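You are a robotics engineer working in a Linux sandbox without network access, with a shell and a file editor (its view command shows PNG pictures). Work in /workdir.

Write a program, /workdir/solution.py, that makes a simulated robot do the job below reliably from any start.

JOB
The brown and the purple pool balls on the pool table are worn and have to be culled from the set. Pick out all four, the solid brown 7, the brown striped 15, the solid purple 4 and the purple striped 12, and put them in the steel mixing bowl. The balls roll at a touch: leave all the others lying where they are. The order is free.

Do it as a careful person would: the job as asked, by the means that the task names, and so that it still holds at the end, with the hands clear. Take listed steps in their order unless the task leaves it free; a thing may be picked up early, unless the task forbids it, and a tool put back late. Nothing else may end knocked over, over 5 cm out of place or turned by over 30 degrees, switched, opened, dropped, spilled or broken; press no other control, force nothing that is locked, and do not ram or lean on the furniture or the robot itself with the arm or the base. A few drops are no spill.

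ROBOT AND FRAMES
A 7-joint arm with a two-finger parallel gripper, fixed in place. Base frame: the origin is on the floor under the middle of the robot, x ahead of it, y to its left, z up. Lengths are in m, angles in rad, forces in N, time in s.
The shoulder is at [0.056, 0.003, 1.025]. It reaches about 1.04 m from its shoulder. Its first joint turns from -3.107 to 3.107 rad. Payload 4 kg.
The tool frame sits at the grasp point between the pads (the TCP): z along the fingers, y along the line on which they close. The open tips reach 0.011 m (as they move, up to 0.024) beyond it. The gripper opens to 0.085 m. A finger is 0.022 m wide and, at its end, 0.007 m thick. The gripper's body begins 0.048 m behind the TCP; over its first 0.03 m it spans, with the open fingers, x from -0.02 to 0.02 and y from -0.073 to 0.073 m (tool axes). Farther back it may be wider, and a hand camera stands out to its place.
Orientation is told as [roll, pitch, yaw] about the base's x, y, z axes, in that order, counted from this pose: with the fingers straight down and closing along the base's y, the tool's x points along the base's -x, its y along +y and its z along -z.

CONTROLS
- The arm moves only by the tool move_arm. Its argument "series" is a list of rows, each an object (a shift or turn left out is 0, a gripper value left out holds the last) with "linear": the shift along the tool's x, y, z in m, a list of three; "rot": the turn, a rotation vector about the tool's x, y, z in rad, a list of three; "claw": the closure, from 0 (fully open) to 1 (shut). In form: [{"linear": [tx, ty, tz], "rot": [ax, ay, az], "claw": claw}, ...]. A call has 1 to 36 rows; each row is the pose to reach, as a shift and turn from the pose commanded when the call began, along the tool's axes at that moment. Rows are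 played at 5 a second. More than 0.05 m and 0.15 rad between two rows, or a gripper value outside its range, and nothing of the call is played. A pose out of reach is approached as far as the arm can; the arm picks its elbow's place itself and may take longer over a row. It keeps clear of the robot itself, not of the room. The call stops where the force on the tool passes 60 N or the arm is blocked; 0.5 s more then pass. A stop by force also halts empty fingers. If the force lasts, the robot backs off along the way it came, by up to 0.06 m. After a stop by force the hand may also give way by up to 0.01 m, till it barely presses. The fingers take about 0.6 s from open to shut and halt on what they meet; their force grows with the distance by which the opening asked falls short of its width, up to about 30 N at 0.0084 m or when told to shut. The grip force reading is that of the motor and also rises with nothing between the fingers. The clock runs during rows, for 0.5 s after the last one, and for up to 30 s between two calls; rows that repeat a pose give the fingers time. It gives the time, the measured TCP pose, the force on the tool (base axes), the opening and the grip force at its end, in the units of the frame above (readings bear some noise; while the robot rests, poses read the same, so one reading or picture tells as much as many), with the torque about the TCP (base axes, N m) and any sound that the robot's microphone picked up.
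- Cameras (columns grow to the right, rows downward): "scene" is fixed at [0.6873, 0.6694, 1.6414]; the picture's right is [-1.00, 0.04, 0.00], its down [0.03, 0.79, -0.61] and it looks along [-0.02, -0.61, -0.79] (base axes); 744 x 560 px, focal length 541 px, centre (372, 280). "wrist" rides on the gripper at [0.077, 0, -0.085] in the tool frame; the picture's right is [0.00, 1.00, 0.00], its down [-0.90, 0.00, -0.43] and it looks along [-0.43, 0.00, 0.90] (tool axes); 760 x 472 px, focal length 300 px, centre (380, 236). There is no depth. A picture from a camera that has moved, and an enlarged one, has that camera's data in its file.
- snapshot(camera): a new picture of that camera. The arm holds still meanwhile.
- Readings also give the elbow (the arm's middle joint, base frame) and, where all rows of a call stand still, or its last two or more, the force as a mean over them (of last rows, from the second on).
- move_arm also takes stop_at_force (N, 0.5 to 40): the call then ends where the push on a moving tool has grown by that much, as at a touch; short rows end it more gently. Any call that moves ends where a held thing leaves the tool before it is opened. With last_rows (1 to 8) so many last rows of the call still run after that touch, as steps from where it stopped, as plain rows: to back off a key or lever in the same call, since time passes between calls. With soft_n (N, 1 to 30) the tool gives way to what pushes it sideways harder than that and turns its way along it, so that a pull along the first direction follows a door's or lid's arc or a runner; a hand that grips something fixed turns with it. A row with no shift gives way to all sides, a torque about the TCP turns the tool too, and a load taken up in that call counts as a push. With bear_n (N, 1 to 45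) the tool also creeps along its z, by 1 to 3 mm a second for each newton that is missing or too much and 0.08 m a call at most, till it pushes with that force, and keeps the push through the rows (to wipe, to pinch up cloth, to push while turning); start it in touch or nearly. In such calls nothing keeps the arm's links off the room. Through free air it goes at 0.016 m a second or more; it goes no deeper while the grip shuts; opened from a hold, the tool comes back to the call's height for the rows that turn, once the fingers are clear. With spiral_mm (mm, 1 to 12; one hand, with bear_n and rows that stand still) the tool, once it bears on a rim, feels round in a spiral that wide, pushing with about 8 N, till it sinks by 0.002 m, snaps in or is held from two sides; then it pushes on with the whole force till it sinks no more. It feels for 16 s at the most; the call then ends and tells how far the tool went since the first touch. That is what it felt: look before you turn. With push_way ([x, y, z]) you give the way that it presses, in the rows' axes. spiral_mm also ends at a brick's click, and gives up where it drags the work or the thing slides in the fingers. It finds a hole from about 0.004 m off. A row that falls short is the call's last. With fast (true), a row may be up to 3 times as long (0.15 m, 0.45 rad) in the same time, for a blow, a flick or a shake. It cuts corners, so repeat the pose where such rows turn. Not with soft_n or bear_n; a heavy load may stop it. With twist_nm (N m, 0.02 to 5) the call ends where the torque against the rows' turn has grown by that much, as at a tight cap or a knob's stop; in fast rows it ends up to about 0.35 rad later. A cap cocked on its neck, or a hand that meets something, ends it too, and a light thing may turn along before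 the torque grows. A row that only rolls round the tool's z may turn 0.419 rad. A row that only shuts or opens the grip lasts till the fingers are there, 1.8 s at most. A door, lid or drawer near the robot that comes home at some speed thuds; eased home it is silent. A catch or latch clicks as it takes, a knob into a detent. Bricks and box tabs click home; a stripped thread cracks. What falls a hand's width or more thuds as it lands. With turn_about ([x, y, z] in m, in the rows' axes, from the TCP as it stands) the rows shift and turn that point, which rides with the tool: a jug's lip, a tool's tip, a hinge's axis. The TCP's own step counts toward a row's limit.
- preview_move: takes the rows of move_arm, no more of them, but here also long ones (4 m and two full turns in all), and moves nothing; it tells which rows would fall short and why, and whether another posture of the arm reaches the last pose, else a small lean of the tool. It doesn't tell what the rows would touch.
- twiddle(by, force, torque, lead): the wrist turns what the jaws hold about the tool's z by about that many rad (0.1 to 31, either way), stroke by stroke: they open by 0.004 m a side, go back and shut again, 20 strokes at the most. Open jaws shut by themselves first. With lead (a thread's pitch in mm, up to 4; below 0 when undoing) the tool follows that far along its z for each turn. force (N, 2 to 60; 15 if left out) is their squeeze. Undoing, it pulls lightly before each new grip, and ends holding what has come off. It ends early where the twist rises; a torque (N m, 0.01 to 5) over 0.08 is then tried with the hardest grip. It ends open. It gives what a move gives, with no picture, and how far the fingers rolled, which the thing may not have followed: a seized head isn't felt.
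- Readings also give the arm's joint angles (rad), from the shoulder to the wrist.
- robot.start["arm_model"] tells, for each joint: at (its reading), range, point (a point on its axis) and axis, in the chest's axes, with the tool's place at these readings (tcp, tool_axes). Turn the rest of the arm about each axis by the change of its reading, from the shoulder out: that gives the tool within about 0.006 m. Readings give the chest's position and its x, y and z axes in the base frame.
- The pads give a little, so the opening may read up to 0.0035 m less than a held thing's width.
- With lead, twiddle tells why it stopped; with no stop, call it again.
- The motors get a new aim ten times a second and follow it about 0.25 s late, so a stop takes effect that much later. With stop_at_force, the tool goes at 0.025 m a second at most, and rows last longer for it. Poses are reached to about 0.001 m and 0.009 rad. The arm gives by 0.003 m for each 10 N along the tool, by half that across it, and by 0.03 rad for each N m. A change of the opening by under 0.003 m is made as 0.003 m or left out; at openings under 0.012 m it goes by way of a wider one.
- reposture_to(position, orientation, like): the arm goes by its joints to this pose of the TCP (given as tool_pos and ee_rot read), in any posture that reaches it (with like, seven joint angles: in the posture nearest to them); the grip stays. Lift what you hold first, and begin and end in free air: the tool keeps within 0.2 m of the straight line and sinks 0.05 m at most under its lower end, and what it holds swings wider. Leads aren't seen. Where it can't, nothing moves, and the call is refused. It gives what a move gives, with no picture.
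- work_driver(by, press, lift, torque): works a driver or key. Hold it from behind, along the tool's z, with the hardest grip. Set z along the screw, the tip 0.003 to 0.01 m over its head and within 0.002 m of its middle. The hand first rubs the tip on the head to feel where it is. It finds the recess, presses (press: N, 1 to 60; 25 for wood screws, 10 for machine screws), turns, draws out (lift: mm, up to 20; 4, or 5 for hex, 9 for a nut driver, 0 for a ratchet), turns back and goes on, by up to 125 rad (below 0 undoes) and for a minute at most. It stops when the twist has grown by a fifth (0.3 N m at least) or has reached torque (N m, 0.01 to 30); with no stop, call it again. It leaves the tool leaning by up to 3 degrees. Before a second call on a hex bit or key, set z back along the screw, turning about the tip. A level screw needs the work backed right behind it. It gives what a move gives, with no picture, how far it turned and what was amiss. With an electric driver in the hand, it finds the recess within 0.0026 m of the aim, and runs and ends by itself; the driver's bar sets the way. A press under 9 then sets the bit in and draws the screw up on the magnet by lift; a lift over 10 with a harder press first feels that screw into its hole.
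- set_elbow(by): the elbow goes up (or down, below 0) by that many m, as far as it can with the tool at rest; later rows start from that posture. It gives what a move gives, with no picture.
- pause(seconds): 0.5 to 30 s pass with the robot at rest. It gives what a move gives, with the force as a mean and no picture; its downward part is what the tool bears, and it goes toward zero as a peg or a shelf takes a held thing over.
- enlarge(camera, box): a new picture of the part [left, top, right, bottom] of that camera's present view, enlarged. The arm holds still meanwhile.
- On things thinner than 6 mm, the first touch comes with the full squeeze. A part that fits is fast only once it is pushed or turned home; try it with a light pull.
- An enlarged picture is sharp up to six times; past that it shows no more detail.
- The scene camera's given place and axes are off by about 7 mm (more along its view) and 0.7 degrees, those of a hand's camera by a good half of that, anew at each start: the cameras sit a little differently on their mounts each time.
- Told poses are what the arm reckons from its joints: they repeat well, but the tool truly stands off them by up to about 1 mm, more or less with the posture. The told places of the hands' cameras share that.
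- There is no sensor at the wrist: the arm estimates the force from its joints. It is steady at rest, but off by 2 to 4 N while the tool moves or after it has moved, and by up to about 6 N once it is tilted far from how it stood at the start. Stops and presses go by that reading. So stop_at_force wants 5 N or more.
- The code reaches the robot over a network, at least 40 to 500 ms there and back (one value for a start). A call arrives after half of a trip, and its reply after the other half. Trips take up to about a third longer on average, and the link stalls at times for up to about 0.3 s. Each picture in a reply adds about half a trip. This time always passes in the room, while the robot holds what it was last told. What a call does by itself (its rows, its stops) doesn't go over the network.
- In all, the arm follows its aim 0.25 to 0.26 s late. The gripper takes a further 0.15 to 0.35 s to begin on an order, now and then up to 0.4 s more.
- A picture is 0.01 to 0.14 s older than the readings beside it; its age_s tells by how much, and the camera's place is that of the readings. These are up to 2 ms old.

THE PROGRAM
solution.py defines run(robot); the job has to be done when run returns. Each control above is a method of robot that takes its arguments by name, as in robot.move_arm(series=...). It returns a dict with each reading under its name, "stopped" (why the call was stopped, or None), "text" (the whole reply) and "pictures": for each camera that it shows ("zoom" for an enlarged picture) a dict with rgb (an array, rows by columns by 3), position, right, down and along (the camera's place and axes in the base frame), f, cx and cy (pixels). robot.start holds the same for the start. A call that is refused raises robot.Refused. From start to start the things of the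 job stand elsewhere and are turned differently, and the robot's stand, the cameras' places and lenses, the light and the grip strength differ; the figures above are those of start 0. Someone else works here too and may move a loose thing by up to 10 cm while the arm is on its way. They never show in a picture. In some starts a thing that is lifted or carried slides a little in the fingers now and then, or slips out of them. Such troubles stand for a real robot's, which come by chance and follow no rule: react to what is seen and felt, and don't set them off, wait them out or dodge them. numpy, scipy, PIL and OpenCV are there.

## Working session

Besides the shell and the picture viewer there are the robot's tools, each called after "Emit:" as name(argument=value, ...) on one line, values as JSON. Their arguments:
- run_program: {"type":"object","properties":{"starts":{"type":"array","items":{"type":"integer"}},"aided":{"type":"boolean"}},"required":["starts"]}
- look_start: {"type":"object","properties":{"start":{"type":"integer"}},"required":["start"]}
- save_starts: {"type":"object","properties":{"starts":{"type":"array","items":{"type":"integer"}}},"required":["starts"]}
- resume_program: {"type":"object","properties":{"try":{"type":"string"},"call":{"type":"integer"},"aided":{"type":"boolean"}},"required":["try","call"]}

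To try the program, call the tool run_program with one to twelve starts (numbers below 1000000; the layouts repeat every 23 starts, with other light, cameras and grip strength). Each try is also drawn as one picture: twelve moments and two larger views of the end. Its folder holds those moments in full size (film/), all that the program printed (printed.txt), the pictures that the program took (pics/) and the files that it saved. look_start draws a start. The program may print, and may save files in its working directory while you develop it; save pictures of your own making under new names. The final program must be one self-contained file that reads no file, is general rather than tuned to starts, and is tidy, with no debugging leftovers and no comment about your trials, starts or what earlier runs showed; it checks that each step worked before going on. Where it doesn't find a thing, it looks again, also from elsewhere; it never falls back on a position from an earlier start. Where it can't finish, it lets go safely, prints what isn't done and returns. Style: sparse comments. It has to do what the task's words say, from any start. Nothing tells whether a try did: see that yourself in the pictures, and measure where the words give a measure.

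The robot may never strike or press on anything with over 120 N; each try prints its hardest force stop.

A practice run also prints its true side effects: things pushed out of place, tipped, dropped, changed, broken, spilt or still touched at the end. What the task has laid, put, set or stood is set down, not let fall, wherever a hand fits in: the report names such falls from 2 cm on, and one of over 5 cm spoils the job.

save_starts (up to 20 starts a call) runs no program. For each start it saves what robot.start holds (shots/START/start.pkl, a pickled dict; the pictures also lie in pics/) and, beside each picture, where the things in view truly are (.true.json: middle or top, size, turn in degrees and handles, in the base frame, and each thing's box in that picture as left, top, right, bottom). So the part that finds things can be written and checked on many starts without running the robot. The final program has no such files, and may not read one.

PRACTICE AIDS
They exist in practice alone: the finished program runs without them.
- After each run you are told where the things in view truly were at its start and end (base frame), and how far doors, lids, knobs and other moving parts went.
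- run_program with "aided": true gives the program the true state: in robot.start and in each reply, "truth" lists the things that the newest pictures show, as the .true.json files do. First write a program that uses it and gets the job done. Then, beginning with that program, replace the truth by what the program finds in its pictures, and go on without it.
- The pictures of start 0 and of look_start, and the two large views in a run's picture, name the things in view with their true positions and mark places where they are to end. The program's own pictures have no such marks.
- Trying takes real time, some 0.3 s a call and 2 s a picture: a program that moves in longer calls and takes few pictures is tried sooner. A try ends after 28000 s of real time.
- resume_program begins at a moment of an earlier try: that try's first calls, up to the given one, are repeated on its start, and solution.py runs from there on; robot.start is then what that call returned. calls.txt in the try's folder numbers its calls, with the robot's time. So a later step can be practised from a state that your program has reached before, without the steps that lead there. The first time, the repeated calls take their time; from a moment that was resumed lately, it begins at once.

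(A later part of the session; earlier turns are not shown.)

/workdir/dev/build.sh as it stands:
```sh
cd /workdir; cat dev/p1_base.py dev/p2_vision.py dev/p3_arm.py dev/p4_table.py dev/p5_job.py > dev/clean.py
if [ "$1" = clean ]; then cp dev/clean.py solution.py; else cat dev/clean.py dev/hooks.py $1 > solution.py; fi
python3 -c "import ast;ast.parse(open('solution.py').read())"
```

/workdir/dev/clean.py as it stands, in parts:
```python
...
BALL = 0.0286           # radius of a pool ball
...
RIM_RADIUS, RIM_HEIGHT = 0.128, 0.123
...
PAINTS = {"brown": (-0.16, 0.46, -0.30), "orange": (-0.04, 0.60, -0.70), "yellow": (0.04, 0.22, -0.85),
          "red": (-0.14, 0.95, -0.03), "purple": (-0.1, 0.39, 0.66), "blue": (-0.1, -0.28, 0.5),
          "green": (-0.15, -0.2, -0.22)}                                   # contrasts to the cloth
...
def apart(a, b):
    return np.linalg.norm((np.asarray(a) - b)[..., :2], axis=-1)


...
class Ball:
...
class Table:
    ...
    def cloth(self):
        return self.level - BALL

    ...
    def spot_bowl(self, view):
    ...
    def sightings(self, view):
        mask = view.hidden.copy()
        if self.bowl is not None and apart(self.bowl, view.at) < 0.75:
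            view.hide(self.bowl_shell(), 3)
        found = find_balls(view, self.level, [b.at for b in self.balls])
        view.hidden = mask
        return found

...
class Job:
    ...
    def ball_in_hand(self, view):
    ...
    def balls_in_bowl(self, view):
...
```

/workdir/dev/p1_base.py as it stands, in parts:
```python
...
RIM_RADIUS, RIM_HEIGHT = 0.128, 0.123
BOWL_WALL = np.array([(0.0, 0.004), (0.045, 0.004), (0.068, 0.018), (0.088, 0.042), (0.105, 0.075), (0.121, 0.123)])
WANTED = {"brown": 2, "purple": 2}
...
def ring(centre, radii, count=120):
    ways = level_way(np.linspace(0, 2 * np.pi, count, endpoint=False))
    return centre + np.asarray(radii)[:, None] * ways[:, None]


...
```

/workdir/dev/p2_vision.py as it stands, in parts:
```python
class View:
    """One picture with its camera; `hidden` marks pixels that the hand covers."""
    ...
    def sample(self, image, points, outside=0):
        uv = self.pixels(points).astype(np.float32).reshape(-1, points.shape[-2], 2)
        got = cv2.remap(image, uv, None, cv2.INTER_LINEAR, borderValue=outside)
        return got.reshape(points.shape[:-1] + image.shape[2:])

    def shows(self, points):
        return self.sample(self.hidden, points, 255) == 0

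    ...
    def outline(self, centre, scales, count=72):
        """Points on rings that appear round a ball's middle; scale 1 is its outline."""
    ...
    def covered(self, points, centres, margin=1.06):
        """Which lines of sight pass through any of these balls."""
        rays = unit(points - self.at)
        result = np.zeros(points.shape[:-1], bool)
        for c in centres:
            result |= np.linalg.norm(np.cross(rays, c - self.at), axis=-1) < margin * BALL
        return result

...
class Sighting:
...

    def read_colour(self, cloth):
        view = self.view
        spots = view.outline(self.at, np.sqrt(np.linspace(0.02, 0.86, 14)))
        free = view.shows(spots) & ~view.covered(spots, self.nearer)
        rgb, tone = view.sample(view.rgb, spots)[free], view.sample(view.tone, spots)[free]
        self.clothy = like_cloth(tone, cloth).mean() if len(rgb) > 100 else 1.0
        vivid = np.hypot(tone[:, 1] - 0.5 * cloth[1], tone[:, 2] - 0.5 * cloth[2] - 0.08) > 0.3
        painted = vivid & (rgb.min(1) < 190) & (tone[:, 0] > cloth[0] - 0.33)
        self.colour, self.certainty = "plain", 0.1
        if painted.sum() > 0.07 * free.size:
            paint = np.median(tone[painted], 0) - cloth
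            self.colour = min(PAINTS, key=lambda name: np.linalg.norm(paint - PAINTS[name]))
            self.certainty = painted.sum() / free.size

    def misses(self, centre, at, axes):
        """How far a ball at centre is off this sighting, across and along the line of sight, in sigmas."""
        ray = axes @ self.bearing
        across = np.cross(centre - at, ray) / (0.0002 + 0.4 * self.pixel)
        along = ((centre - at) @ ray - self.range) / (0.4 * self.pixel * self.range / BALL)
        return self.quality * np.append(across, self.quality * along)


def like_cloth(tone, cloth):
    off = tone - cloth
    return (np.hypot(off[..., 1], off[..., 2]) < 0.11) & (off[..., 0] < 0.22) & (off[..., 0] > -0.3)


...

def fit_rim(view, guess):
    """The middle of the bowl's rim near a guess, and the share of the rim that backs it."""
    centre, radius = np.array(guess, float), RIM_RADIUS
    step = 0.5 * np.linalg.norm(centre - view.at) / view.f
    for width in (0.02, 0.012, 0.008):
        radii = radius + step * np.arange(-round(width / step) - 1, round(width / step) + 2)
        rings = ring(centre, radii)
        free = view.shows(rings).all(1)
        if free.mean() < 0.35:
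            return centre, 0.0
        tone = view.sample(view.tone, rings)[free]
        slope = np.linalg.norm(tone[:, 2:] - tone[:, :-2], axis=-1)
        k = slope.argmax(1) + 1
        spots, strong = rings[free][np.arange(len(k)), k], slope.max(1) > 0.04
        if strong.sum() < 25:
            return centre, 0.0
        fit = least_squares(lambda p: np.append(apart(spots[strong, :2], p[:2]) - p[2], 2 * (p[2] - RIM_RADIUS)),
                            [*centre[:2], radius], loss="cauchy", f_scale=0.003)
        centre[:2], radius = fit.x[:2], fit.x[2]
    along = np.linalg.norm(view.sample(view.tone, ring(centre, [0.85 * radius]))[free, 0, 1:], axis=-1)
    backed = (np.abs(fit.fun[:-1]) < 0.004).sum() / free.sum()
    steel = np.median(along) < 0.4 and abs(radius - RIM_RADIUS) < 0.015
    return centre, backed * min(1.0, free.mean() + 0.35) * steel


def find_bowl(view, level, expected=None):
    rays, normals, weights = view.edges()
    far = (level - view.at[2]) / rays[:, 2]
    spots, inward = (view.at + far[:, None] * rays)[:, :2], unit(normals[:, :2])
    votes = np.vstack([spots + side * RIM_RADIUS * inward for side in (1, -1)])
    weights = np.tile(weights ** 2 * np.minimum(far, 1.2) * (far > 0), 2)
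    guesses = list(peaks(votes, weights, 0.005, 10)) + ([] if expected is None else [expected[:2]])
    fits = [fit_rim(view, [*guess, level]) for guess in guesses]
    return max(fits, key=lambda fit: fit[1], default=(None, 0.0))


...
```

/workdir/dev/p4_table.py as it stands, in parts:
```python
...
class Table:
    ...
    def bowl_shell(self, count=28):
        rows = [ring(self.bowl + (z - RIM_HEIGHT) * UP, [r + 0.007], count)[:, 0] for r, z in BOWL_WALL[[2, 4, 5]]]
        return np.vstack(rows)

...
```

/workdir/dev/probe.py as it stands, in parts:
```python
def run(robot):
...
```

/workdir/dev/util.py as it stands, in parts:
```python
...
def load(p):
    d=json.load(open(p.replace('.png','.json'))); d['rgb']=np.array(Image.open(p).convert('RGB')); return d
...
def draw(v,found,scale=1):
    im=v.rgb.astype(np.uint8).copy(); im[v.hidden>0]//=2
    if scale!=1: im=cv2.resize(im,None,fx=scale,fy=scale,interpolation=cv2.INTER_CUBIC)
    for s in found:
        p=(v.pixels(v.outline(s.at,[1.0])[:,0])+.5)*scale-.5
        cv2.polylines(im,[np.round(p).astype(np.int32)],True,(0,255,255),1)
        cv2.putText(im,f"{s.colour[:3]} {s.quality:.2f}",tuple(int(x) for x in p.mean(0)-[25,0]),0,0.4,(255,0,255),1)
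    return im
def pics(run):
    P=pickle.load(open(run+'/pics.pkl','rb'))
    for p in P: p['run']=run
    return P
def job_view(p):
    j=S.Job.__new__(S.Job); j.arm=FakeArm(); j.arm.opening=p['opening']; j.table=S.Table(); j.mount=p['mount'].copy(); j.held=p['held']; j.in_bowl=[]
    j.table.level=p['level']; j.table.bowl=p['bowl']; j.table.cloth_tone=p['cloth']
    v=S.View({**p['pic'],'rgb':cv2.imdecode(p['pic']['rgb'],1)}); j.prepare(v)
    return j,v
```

View /workdir/dev/o.png

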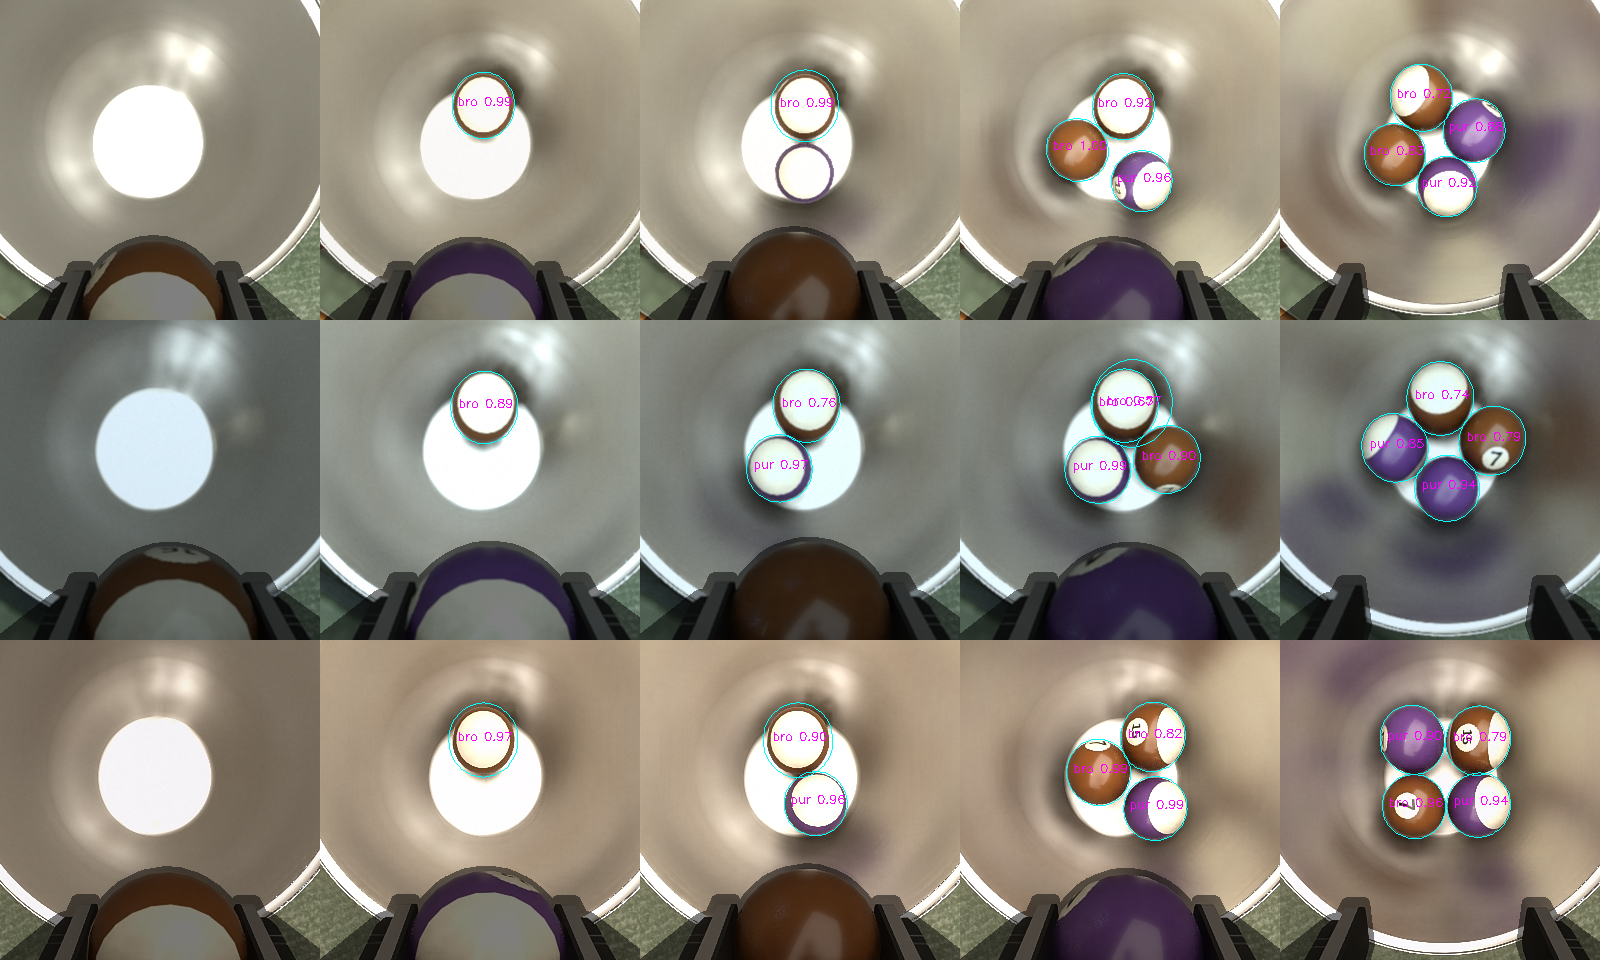

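```bash
cd /workdir && python3 - <<'E'
p='dev/p2_vision.py'; s=open(p).read()
old=s[s.index("    def read_colour"):s.index("    def misses")]
new='''    def read_colour(self, cloth):
        view = self.view
        spots = view.outline(self.at, np.sqrt(np.linspace(0.02, 1, 20)) * (self.radius - 1.3 * self.pixel) / BALL)
        free = view.shows(spots) & ~view.covered(spots, self.nearer)
        rgb, tone = view.sample(view.rgb, spots)[free], view.sample(view.tone, spots)[free]
        self.clothy = like_cloth(tone, cloth).mean() if len(rgb) > 140 else 1.0
        vivid = np.hypot(tone[:, 1] - 0.5 * cloth[1], tone[:, 2] - 0.5 * cloth[2] - 0.08) > 0.3
        painted = vivid & (rgb.min(1) < 190) & (tone[:, 0] > cloth[0] - 0.33)
        dark = ~vivid & (tone[:, 0] < cloth[0] - 0.08)
        self.colour, self.certainty = "plain", max(0.05, dark.sum() / free.size)
        if painted.sum() > max(0.05 * free.size, dark.sum()):
            paint = np.median(tone[painted], 0) - cloth
            self.colour = min(PAINTS, key=lambda name: np.linalg.norm(paint - PAINTS[name]))
            self.certainty = painted.sum() / free.size

'''
s=s.replace(old,new); open(p,'w').write(s)
E
bash dev/build.sh; cd dev; cat > ev.py <<'E'
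from util import *
from collections import Counter, defaultdict
from multiprocessing import Pool
def one(run):
    P=pics(run); out=[]; ghosts=[]
    if not P[0]['truth']: return out,ghosts
    mount=P[4]['mount'] if len(P)>4 else P[-1]['mount']
    T0=[t for t in P[0]['truth'] if t['name']=='pool ball']
    ids={}; ref=T0[3]['yaw'] if len(T0)>3 else 0
    for p in P:
        if p['by'] in('look_into_bowl',): continue
        p['mount']=mount; p['level']=P[4]['level']; 
        if p['bowl'] is None: p['bowl']=P[4]['bowl']
        j,v=job_view(p)
        if j.held is not None: j.ball_in_hand(v)
        T=[t for t in p['truth'] if t['name']=='pool ball' and abs(t['centre'][2]-.799)<.0015]
        C=np.array([t['centre'] for t in T]).reshape(-1,3)
        j.table.balls=[]
        for at,c in p['known']:
            b=S.Ball.__new__(S.Ball); b.at=at; j.table.balls.append(b)
        F=j.table.sightings(v)
        used=set()
        for t,c in zip(T,C):
            rim=v.outline(c,[1.0])[:,0]
            near=[o for o in C if np.linalg.norm(o-v.at)<np.linalg.norm(c-v.at)-1e-6]
            vis=(v.shows(rim[None])[0]&~v.covered(rim,near)).mean()
            m=[s for s in F if S.apart(s.at,c)<0.012+0.02*np.linalg.norm(c-v.at)]
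            used|={id(s) for s in m}
            k=next((i for i,t0 in enumerate(T0[:4]) if S.apart(t0['centre'],c)<0.003),None)
            key=('brs','pus','br','pu')[k] if k is not None else int(round((t['yaw']-ref)%360/4))
            out.append((run,p['call'],key,vis,np.linalg.norm(c-v.at),(m[0].colour,m[0].certainty,m[0].quality,m[0].support,m[0].at-c) if m else None))
        ghosts+=[(run[-12:],p['call'],s.at[:2].round(3).tolist(),s.colour,round(float(s.quality),2),round(float(s.support),2)) for s in F if id(s) not in used]
    return out,ghosts
if __name__=='__main__':
    runs=sorted(r for a in sys.argv[1:] for r in glob.glob('/workdir/runs/'+a))
    with Pool(2) as pool: R=pool.map(one,runs)
    O=[o for r in R for o in r[0]]; G=[g for r in R for g in r[1]]
    pickle.dump((O,G),open('ev.pkl','wb'))
    D=defaultdict(list)
    for o in O: D[o[2]].append(o)
    for k,l in sorted(D.items(),key=lambda kv:-len(kv[1])):
        if len(l)<12: continue
        w=[o for o in l if o[3]>0.7 and o[4]<0.7]
        cnt=Counter(o[5][0] for o in l if o[5]); mx={c:round(float(max(o[5][1] for o in l if o[5] and o[5][0]==c)),2) for c in cnt}
        print(k,len(l),'missed well-visible',sum(o[5] is None for o in w),'/',len(w),dict(cnt),mx)
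    print(len(G),'ghosts'); 
    for g in G[:40]: print(g)
E
time python3 ev.py '010*'
```

```text
6 175 missed well-visible 0 / 77 {'red': 103} {'red': 0.5}
pu 168 missed well-visible 0 / 91 {'purple': 94} {'purple': 1.0}
58 167 missed well-visible 0 / 78 {'plain': 106} {'plain': 0.76}
71 167 missed well-visible 0 / 66 {'orange': 82} {'orange': 0.5}
40 167 missed well-visible 0 / 66 {'orange': 100} {'orange': 0.97}
25 167 missed well-visible 0 / 83 {'blue': 111} {'blue': 0.8}
43 167 missed well-visible 0 / 28 {'yellow': 98} {'yellow': 0.4}
51 161 missed well-visible 0 / 12 {'green': 82} {'green': 0.3}
48 160 missed well-visible 0 / 11 {'red': 77} {'red': 0.87}
74 159 missed well-visible 0 / 8 {'green': 80} {'green': 0.66}
3 159 missed well-visible 0 / 65 {'yellow': 79} {'yellow': 1.0}
42 133 missed well-visible 0 / 0 {'plain': 27, 'blue': 50} {'plain': 0.18, 'blue': 0.17}
br 130 missed well-visible 0 / 71 {'brown': 76} {'brown': 1.0}
brs 104 missed well-visible 1 / 47 {'brown': 55} {'brown': 0.36}
pus 93 missed well-visible 0 / 59 {'purple': 73} {'purple': 0.47}
0 18 missed well-visible 0 / 18 {'purple': 18} {'purple': 1.0}
90 13 missed well-visible 0 / 12 {'purple': 12} {'purple': 0.99}
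143 ghosts
('s/010_start1', 2, [0.999, 0.149], 'yellow', 0.89, 1.0)
('s/010_start1', 2, [0.998, -0.063], 'orange', 0.96, 0.96)
('s/010_start1', 2, [0.999, 0.043], 'orange', 0.75, 0.98)
('s/010_start1', 2, [1.029, 0.096], 'red', 0.72, 0.98)
('s/010_start1', 2, [1.029, -0.01], 'yellow', 0.82, 0.92)
('s/010_start1', 2, [0.969, 0.096], 'blue', 0.88, 0.95)
('s/010_start1', 2, [1.09, -0.01], 'plain', 0.71, 0.91)
('s/010_start1', 2, [1.06, 0.042], 'green', 0.6, 0.78)
('s/010_start1', 2, [1.059, -0.063], 'green', 0.57, 0.75)
('s/010_start1', 2, [0.965, -0.005], 'plain', 0.51, 0.7)
('/010_start10', 2, [1.0, 0.149], 'yellow', 0.88, 1.0)
('/010_start10', 2, [1.001, -0.063], 'orange', 0.92, 0.92)
('/010_start10', 2, [1.001, 0.043], 'orange', 0.72, 0.98)
('/010_start10', 2, [1.031, 0.096], 'red', 0.72, 0.96)
('/010_start10', 2, [0.97, 0.097], 'blue', 0.82, 0.88)
('/010_start10', 2, [1.032, -0.01], 'yellow', 0.74, 0.85)
('/010_start10', 2, [1.093, -0.01], 'plain', 0.67, 0.86)
('/010_start10', 2, [1.061, 0.043], 'green', 0.54, 0.74)
('/010_start10', 2, [0.967, -0.005], 'plain', 0.5, 0.68)
('/010_start10', 2, [1.062, -0.063], 'green', 0.56, 0.74)
('/010_start11', 2, [1.052, 0.05], 'yellow', 0.89, 1.0)
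('/010_start11', 2, [0.929, -0.162], 'red', 0.96, 0.96)
('/010_start11', 2, [1.022, -0.002], 'blue', 0.94, 0.97)
('/010_start11', 2, [1.053, -0.056], 'orange', 0.76, 0.98)
('/010_start11', 2, [1.052, -0.162], 'orange', 0.89, 0.9)
('/010_start11', 2, [1.083, -0.109], 'yellow', 0.75, 1.0)
('/010_start11', 2, [1.083, -0.003], 'red', 0.74, 0.98)
('/010_start11', 2, [1.114, -0.161], 'green', 0.56, 0.82)
('/010_start11', 2, [1.144, -0.109], 'plain', 0.57, 0.89)
('/010_start11', 2, [1.113, -0.057], 'green', 0.58, 0.78)
('/010_start11', 2, [1.02, -0.106], 'plain', 0.53, 0.72)
('/010_start11', 2, [0.752, 0.56], 'brown', 0.33, 0.67)
('/010_start11', 54, [1.187, -0.19], 'plain', 0.29, 0.55)
('/010_start11', 54, [1.202, -0.269], 'plain', 0.25, 0.51)
('/010_start12', 2, [1.0, 0.036], 'orange', 0.96, 0.96)
('/010_start12', 2, [0.999, 0.249], 'yellow', 0.86, 1.0)
('/010_start12', 2, [1.0, 0.143], 'orange', 0.71, 0.96)
('/010_start12', 2, [1.03, 0.196], 'red', 0.65, 0.92)
('/010_start12', 2, [1.031, 0.09], 'yellow', 0.81, 0.95)
('/010_start12', 2, [0.969, 0.196], 'blue', 0.79, 0.89)
real	0m50.277s
user	1m31.237s
sys	0m1.078s
```

```bash
cd /workdir/dev && python3 - <<'E'
s=open('ev.py').read()
s=s.replace("        C=np.array([t['centre'] for t in T]).reshape(-1,3)\n","        if p is P[0]: T=T+[t for t in P[2]['truth'] if t['name']=='pool ball' and all(S.apart(t['centre'],u['centre'])>0.01 for u in T)]\n        C=np.array([t['centre'] for t in T]).reshape(-1,3)\n")
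s=s.replace("for g in G[:40]: print(g)","for g in sorted(G,key=lambda g:-g[4])[:25]: print(g)\n    print('missed',[(o[0][-10:],o[1],o[2],round(o[3],2)) for o in O if o[5] is None and o[3]>0.7 and o[4]<0.7])\n    q=np.array([(o[5][2],np.linalg.norm(o[5][4][:2])) for o in O if o[5]]); print('n',len(q),'err mm',np.percentile(q[:,1],[50,90,99,100])*1000)")
open('ev.py','w').write(s)
E
python3 ev.py '010*' | tail -30
```

```text
br 130 missed well-visible 0 / 71 {'brown': 76} {'brown': 1.0}
brs 104 missed well-visible 1 / 47 {'brown': 55} {'brown': 0.36}
pus 93 missed well-visible 0 / 59 {'purple': 73} {'purple': 0.47}
0 18 missed well-visible 0 / 18 {'purple': 18} {'purple': 1.0}
90 13 missed well-visible 0 / 12 {'purple': 12} {'purple': 0.99}
22 ghosts
('s/010_start2', 8, [1.146, -0.015], 'plain', 0.63, 0.63)
('s/010_start3', 2, [0.909, -0.637], 'blue', 0.62, 0.82)
('s/010_start7', 4, [0.757, 1.39], 'brown', 0.57, 0.57)
('/010_start17', 2, [0.705, 0.578], 'plain', 0.54, 0.66)
('s/010_start2', 62, [1.128, -0.09], 'plain', 0.53, 0.59)
('s/010_start3', 6, [0.908, -0.638], 'blue', 0.53, 0.84)
('s/010_start3', 8, [0.909, -0.638], 'blue', 0.53, 0.95)
('/010_start13', 6, [0.921, 0.765], 'plain', 0.5, 0.92)
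('/010_start13', 2, [0.811, -0.082], 'brown', 0.49, 0.64)
('s/010_start2', 54, [1.179, -0.051], 'plain', 0.44, 0.63)
('s/010_start3', 62, [0.908, -0.637], 'blue', 0.44, 0.97)
('s/010_start5', 2, [0.5, -0.581], 'plain', 0.42, 0.62)
('/010_start13', 2, [0.943, 0.785], 'plain', 0.4, 0.74)
('s/010_start7', 56, [0.899, 0.692], 'plain', 0.36, 0.52)
('/010_start11', 2, [0.752, 0.56], 'brown', 0.33, 0.67)
('s/010_start3', 6, [0.816, -1.349], 'plain', 0.33, 0.56)
('s/010_start6', 54, [1.1, -0.146], 'green', 0.33, 0.57)
('s/010_start7', 60, [0.932, 0.643], 'plain', 0.33, 0.55)
('/010_start11', 54, [1.187, -0.19], 'plain', 0.29, 0.55)
('s/010_start5', 2, [0.545, -0.603], 'brown', 0.29, 0.68)
('s/010_start7', 54, [0.884, 0.687], 'plain', 0.29, 0.55)
('/010_start11', 54, [1.202, -0.269], 'plain', 0.25, 0.51)
missed [('10_start10', 2, 'brs', np.float64(1.0)), ('010_start5', 2, 58, np.float64(0.85))]
n 1447 err mm [1.686 2.755 4.106 6.39 ]
```

```bash
cd /workdir/dev && cat > show.py <<'E'
from util import *
ims=[]
for a in sys.argv[1:]:
    run,call=a.split(':'); P=pics('/workdir/runs/'+run); p=[p for p in P if p['call']==int(call)][0]
    if p['call']<9: p['mount']=P[4]['mount']; p['level']=P[4]['level']; p['bowl']=P[4]['bowl']
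    j,v=job_view(p)
    if j.held is not None: j.ball_in_hand(v)
    for at,c in p['known']:
        b=S.Ball.__new__(S.Ball); b.at=at; j.table.balls.append(b)
    if p['by'] in ('look_into_bowl',): j.table.spot_bowl(v); f=j.balls_in_bowl(v)
    else: f=j.table.sightings(v)
    ims.append(draw(v,f))
if len(ims)%2: ims.append(ims[0]*0)
Image.fromarray(np.vstack([np.hstack(ims[k:k+2]) for k in range(0,len(ims),2)])).save('o.png')
E
python3 show.py 010_start10:2 010_start13:2 010_start5:2 010_start2:8
```

```text
(no output)
```

View /workdir/dev/o.png

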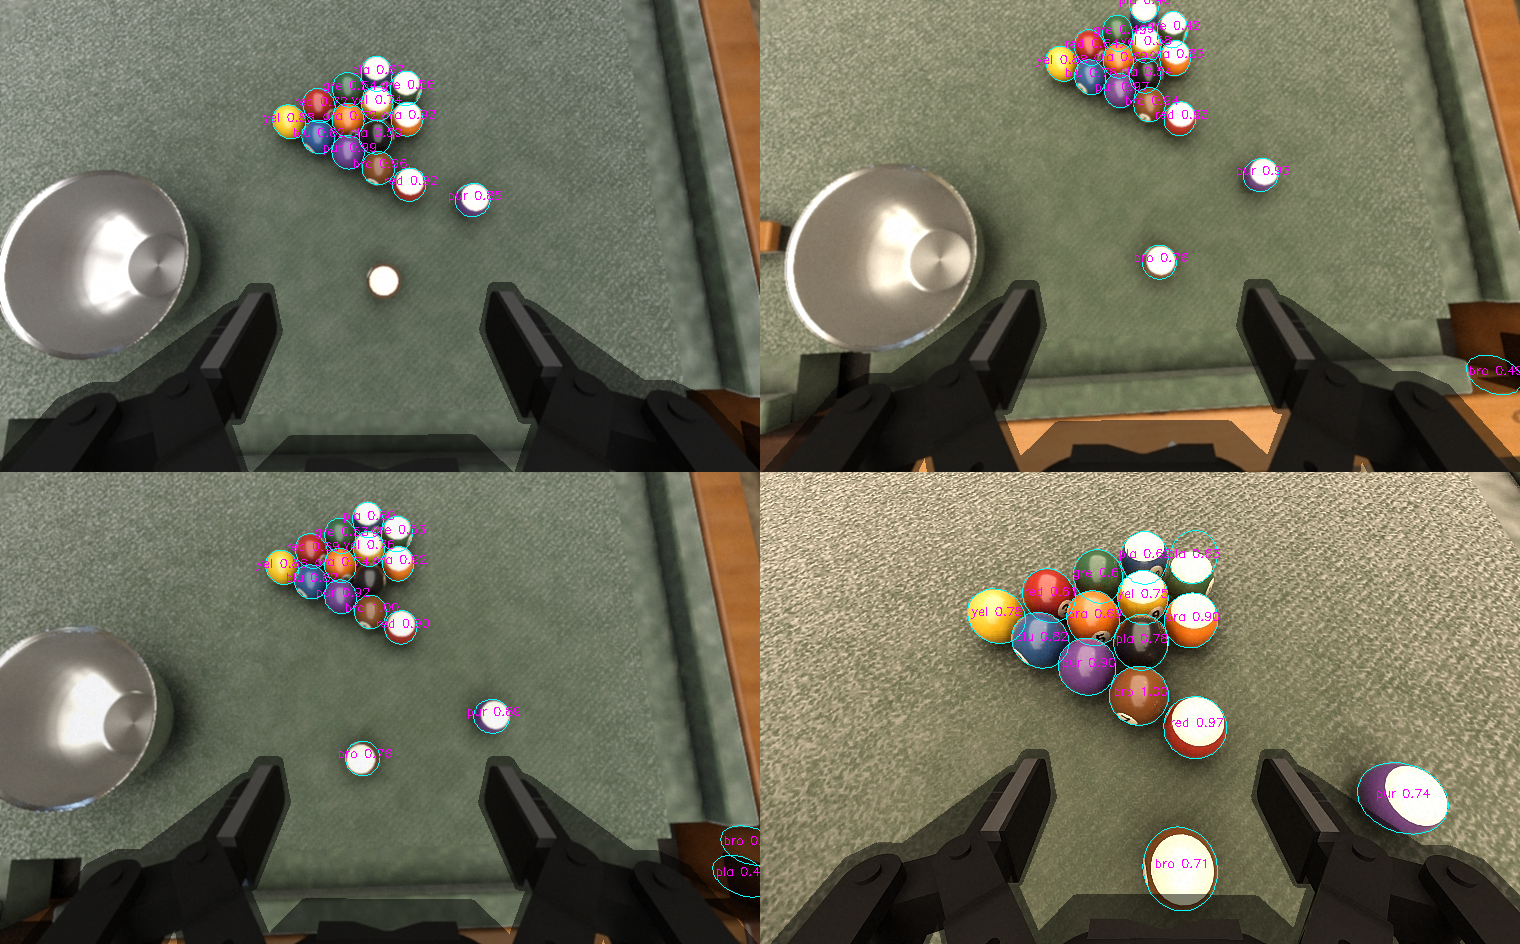

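```bash
cd /workdir && python3 - <<'E'
p='dev/p1_base.py'; s=open(p).read()
s=s.replace("BOWL_WALL = np.array([(0.0, 0.004), (0.045, 0.004), (0.068, 0.018), (0.088, 0.042), (0.105, 0.075), (0.121, 0.123)])",
"BOWL_WALL = np.array([(0.0, 0.004), (0.0555, 0.004), (0.083, 0.033), (0.105, 0.072), (0.122, 0.123)])   # radius, height")
open(p,'w').write(s)
p='dev/p4_table.py'; s=open(p).read()
s=s.replace("BOWL_WALL[[2, 4, 5]]","BOWL_WALL[2:]")
open(p,'w').write(s)
E
bash dev/build.sh; cd dev; cat > evb.py <<'E'
from util import *
from scipy.optimize import least_squares
D=[]
for run in sorted(r for a in sys.argv[1:] for r in glob.glob('/workdir/runs/'+a)):
    P=pics(run)
    for p in P:
        if p['by']=='look_into_bowl':
            j,v=job_view(p)
            if j.held is not None: j.ball_in_hand(v)
            D.append((j,v,np.array([t['top'] for t in p['truth'] if t['name']=='mixing bowl'][0])))
prof=[]
for j,v,b in D:
    c=np.append(b[:2],0.77+S.RIM_HEIGHT); radii=np.arange(0.11,0.14,0.0005)
    rings=S.ring(c,radii); free=v.shows(rings).all(1)
    t=v.sample(v.smooth,rings)[free]
    prof.append(cv2.resize(v.sample(v.rgb,rings).transpose(1,0,2),None,fx=2,fy=2).astype(np.uint8))
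Image.fromarray(np.vstack([np.hstack(prof[k:k+6]) for k in range(0,30,6)])).save('o.png')
E_=[]
for j,v,b in D:
    c,q=S.find_bowl(v,j.table.cloth+S.RIM_HEIGHT,j.table.bowl); E_.append([*(c-b)[:2]*1000,q])
E_=np.array(E_); print(np.percentile(np.hypot(E_[:,0],E_[:,1]),[50,90,100]),np.percentile(E_[:,2],[0,10,50]))
E
python3 evb.py '010*'
```

```text
[1.866 4.941 9.163] [0.637 0.695 0.8  ]
```

View /workdir/dev/o.png

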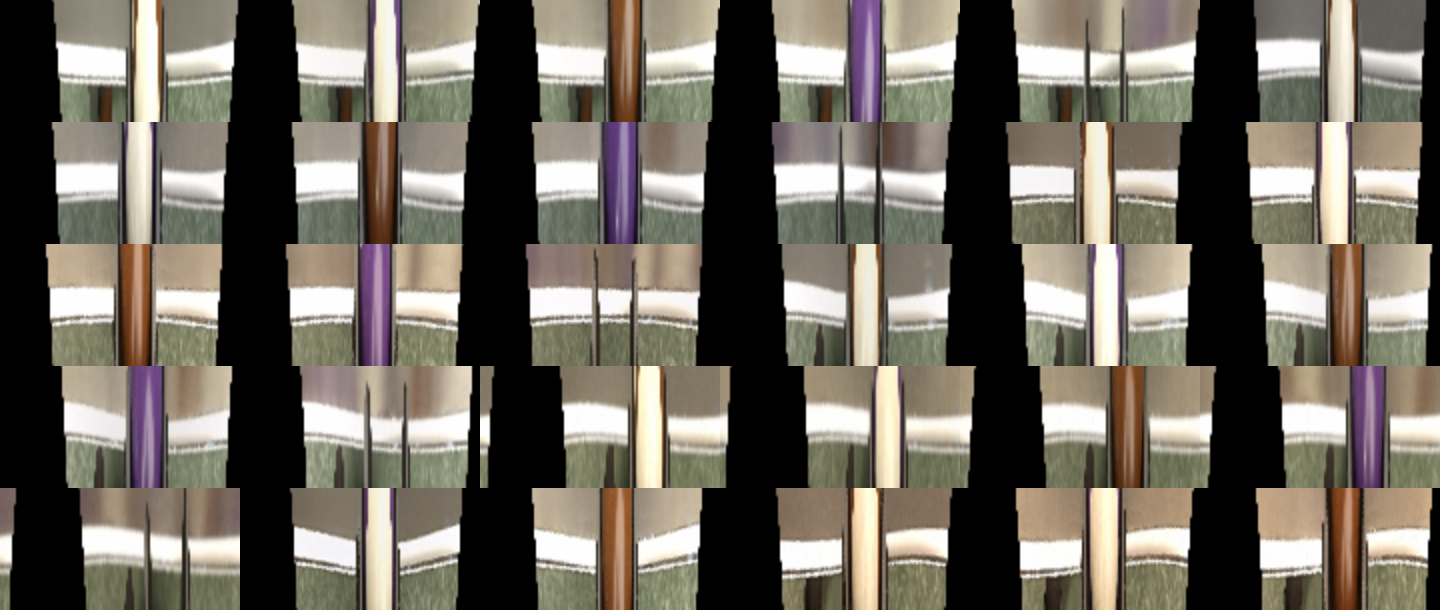

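```bash
cd /workdir && python3 - <<'E'
p='dev/p2_vision.py'; s=open(p).read()
old=s[s.index("def fit_rim"):s.index("def find_bowl")]
new='''def fit_rim(view, guess):
    """The middle of the bowl's bright rim near a guess, and the share of its outer edge that backs it."""
    centre, radius = np.array(guess, float), RIM_RADIUS
    step = 0.5 * np.linalg.norm(centre - view.at) / view.f
    for width in (0.02, 0.012, 0.008):
        radii = radius + step * np.arange(-round(width / step) - 1, round(width / step) + 2)
        rings = ring(centre, radii)
        free = view.shows(rings).all(1)
        if free.mean() < 0.3:
            return centre, 0.0
        light = view.sample(view.tone, rings)[free, :, 0]
        fall = light[:, :-2] - light[:, 2:]
        k = fall.argmax(1) + 1
        spots, strong = rings[free][np.arange(len(k)), k], fall.max(1) > 0.035
        if strong.sum() < 25:
            return centre, 0.0
        fit = least_squares(lambda p: np.append(apart(spots[strong, :2], p[:2]) - p[2], 2 * (p[2] - RIM_RADIUS)),
                            [*centre[:2], radius], loss="cauchy", f_scale=0.003)
        centre[:2], radius = fit.x[:2], fit.x[2]
    inside = np.linalg.norm(view.sample(view.tone, ring(centre, [0.85 * radius]))[free, 0, 1:], axis=-1)
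    backed = (np.abs(fit.fun[:-1]) < 0.004).sum() / free.sum()
    steel = np.median(inside) < 0.4 and abs(radius - RIM_RADIUS) < 0.015
    return centre, backed * min(1.0, free.mean() + 0.35) * steel


'''
s=s.replace(old,new); open(p,'w').write(s)
E
bash dev/build.sh; cd dev; python3 evb.py '010*'
cat > evb2.py <<'E'
from util import *
from multiprocessing import Pool
def one(run):
    P=pics(run); out=[]
    b=[np.array(t['top']) for p in P for t in (p['truth'] or []) if t['name']=='mixing bowl']
    if not b: return []
    b=b[0]
    for p in P:
        if p['call']<9: p['mount']=P[4]['mount']; p['level']=P[4]['level']
        j,v=job_view(p)
        if j.held is not None: j.ball_in_hand(v)
        L=j.table.cloth+S.RIM_HEIGHT
        if v.at[2]<L+0.1: continue
        c,q=S.find_bowl(v,L,None)
        vis=v.shows(S.ring(np.append(b[:2],L),[.128])[:,0][None]).mean()
        out.append((run[-8:],p['call'],p['by'],round(float(vis),2),round(float(q),2),round(float(S.apart(c,b))*1000,1) if c is not None else 999))
    return out
if __name__=='__main__':
    with Pool(2) as pool: R=sum(pool.map(one,sorted(r for a in sys.argv[1:] for r in glob.glob('/workdir/runs/'+a))),[])
    print('false',sorted([r for r in R if r[5]>15 and r[4]>0.3],key=lambda r:-r[4])[:12])
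    print('missed',[r for r in R if r[3]>0.45 and (r[4]<0.55 or r[5]>15)])
    for by in sorted({r[2] for r in R}):
        e=[r[5] for r in R if r[2]==by and r[4]>0.5]; print(by,len(e),np.percentile(e,[50,90,100]) if e else '')
E
python3 evb2.py '010*'
```

```text
[1.757 2.509 3.538] [0.747 0.8   0.817]
false [('_start11', 8, 'get_bearings', 0.0, 0.5, 622.6), ('0_start6', 8, 'get_bearings', 0.0, 0.5, 465.7), ('0_start7', 8, 'get_bearings', 0.0, 0.49, 630.1), ('_start17', 8, 'get_bearings', 0.0, 0.46, 530.0), ('_start17', 6, 'get_bearings', 0.1, 0.45, 566.4), ('_start10', 4, 'get_bearings', 0.0, 0.44, 539.0), ('0_start2', 8, 'get_bearings', 0.0, 0.44, 589.8), ('0_start7', 4, 'get_bearings', 0.0, 0.43, 702.8), ('0_start7', 6, 'get_bearings', 0.0, 0.43, 685.9), ('_start11', 4, 'get_bearings', 0.2, 0.42, 512.0), ('_start17', 4, 'get_bearings', 0.0, 0.42, 665.4), ('0_start2', 4, 'get_bearings', 0.0, 0.41, 776.7)]
missed []
get_bearings 12 [2.5  4.05 4.7 ]
look_into_bowl 53 [1.7 2.5 3.5]
```

```bash
cd /workdir && python3 - <<'E'
p='dev/p2_vision.py'; s=open(p).read()
old=s[s.index("    inside = np.linalg.norm(view.sample(view.tone, ring(centre, [0.85"):s.index("def find_bowl")]
new='''    tone = view.sample(view.tone, ring(centre, radius + np.array([-0.02, -0.005, -0.003, 0.003, 0.005, 0.007])))[free]
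    bright = tone[:, 1:3, 0].mean(1) - tone[:, 3:, 0].mean(1) > 0.05
    backed = ((np.abs(fit.fun[:-1]) < 0.004) & bright[strong]).sum() / free.sum()
    steel = np.median(np.linalg.norm(tone[:, 0, 1:], axis=-1)) < 0.4 and abs(radius - RIM_RADIUS) < 0.015
    return centre, backed * min(1.0, free.mean() + 0.35) * steel


'''
s=s.replace(old,new); open(p,'w').write(s)
E
bash dev/build.sh; cd dev; python3 evb.py '010*'; python3 evb2.py '010*'; cat > evs.py <<'E'
from util import *
out=[]
for d in sorted(glob.glob('/workdir/shots/*/')):
    st=pickle.load(open(d+'start.pkl','rb')); v=S.View(st['pictures']['scene'])
    T=json.load(open(glob.glob(d+'**/*scene.true.json',recursive=True)[0]))
    T=T if isinstance(T,list) else T.get('things',T)
    b=[t['top'] for t in T if t['name']=='mixing bowl']
    c,q=S.find_bowl(v,0.77+S.RIM_HEIGHT)
    out.append((d.split('/')[-2],round(float(q),2),round(float(S.apart(c,np.array(b[0])))*1000) if b else None))
print(out)
E
python3 evs.py
```

```text
[1.757 2.509 3.538] [0.747 0.8   0.817]
false [('_start10', 4, 'get_bearings', 0.0, 0.44, 539.0), ('0_start1', 4, 'get_bearings', 0.0, 0.38, 677.3), ('0_start5', 4, 'get_bearings', 0.0, 0.38, 549.1), ('0_start6', 4, 'get_bearings', 0.0, 0.38, 712.9), ('_start12', 6, 'get_bearings', 0.0, 0.35, 1032.3), ('0_start7', 6, 'get_bearings', 0.0, 0.35, 1091.9), ('_start11', 6, 'get_bearings', 0.0, 0.34, 953.0), ('0_start6', 6, 'get_bearings', 0.0, 0.34, 1014.6), ('_start11', 4, 'get_bearings', 0.2, 0.32, 493.2)]
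missed []
get_bearings 12 [2.5  4.05 4.7 ]
look_into_bowl 53 [1.7 2.5 3.5]
[('0', 0.99, 17), ('1', 0.97, 15), ('10', 0.95, 8), ('11', 0.71, 10), ('12', 1.0, 13), ('13', 0.93, 15), ('14', 0.88, 8), ('15', 1.0, 7), ('16', 0.98, 14), ('17', 0.75, None), ('18', 0.75, 4), ('19', 0.93, 11), ('2', 0.97, 11), ('20', 0.95, None), ('21', 0.88, 9), ('22', 0.8, 7), ('23', 0.94, 14), ('24', 0.99, 16), ('25', 0.81, 6), ('26', 0.77, 12), ('27', 0.72, 7), ('28', 0.99, 14), ('29', 0.99, 10), ('3', 0.96, 5), ('30', 0.83, 17), ('31', 0.71, 18), ('32', 0.95, 14), ('33', 0.97, 16), ('34', 0.98, 8), ('35', 0.96, 5), ('36', 0.73, None), ('37', 0.93, 29), ('38', 0.96, 6), ('39', 0.8, 16), ('4', 0.77, 16), ('40', 0.78, 7), ('41', 1.0, 5), ('42', 0.93, 4), ('5', 0.99, 21), ('6', 0.8, 13), ('7', 0.81, 17), ('8', 0.98, 6), ('9', 1.0, 9)]
```

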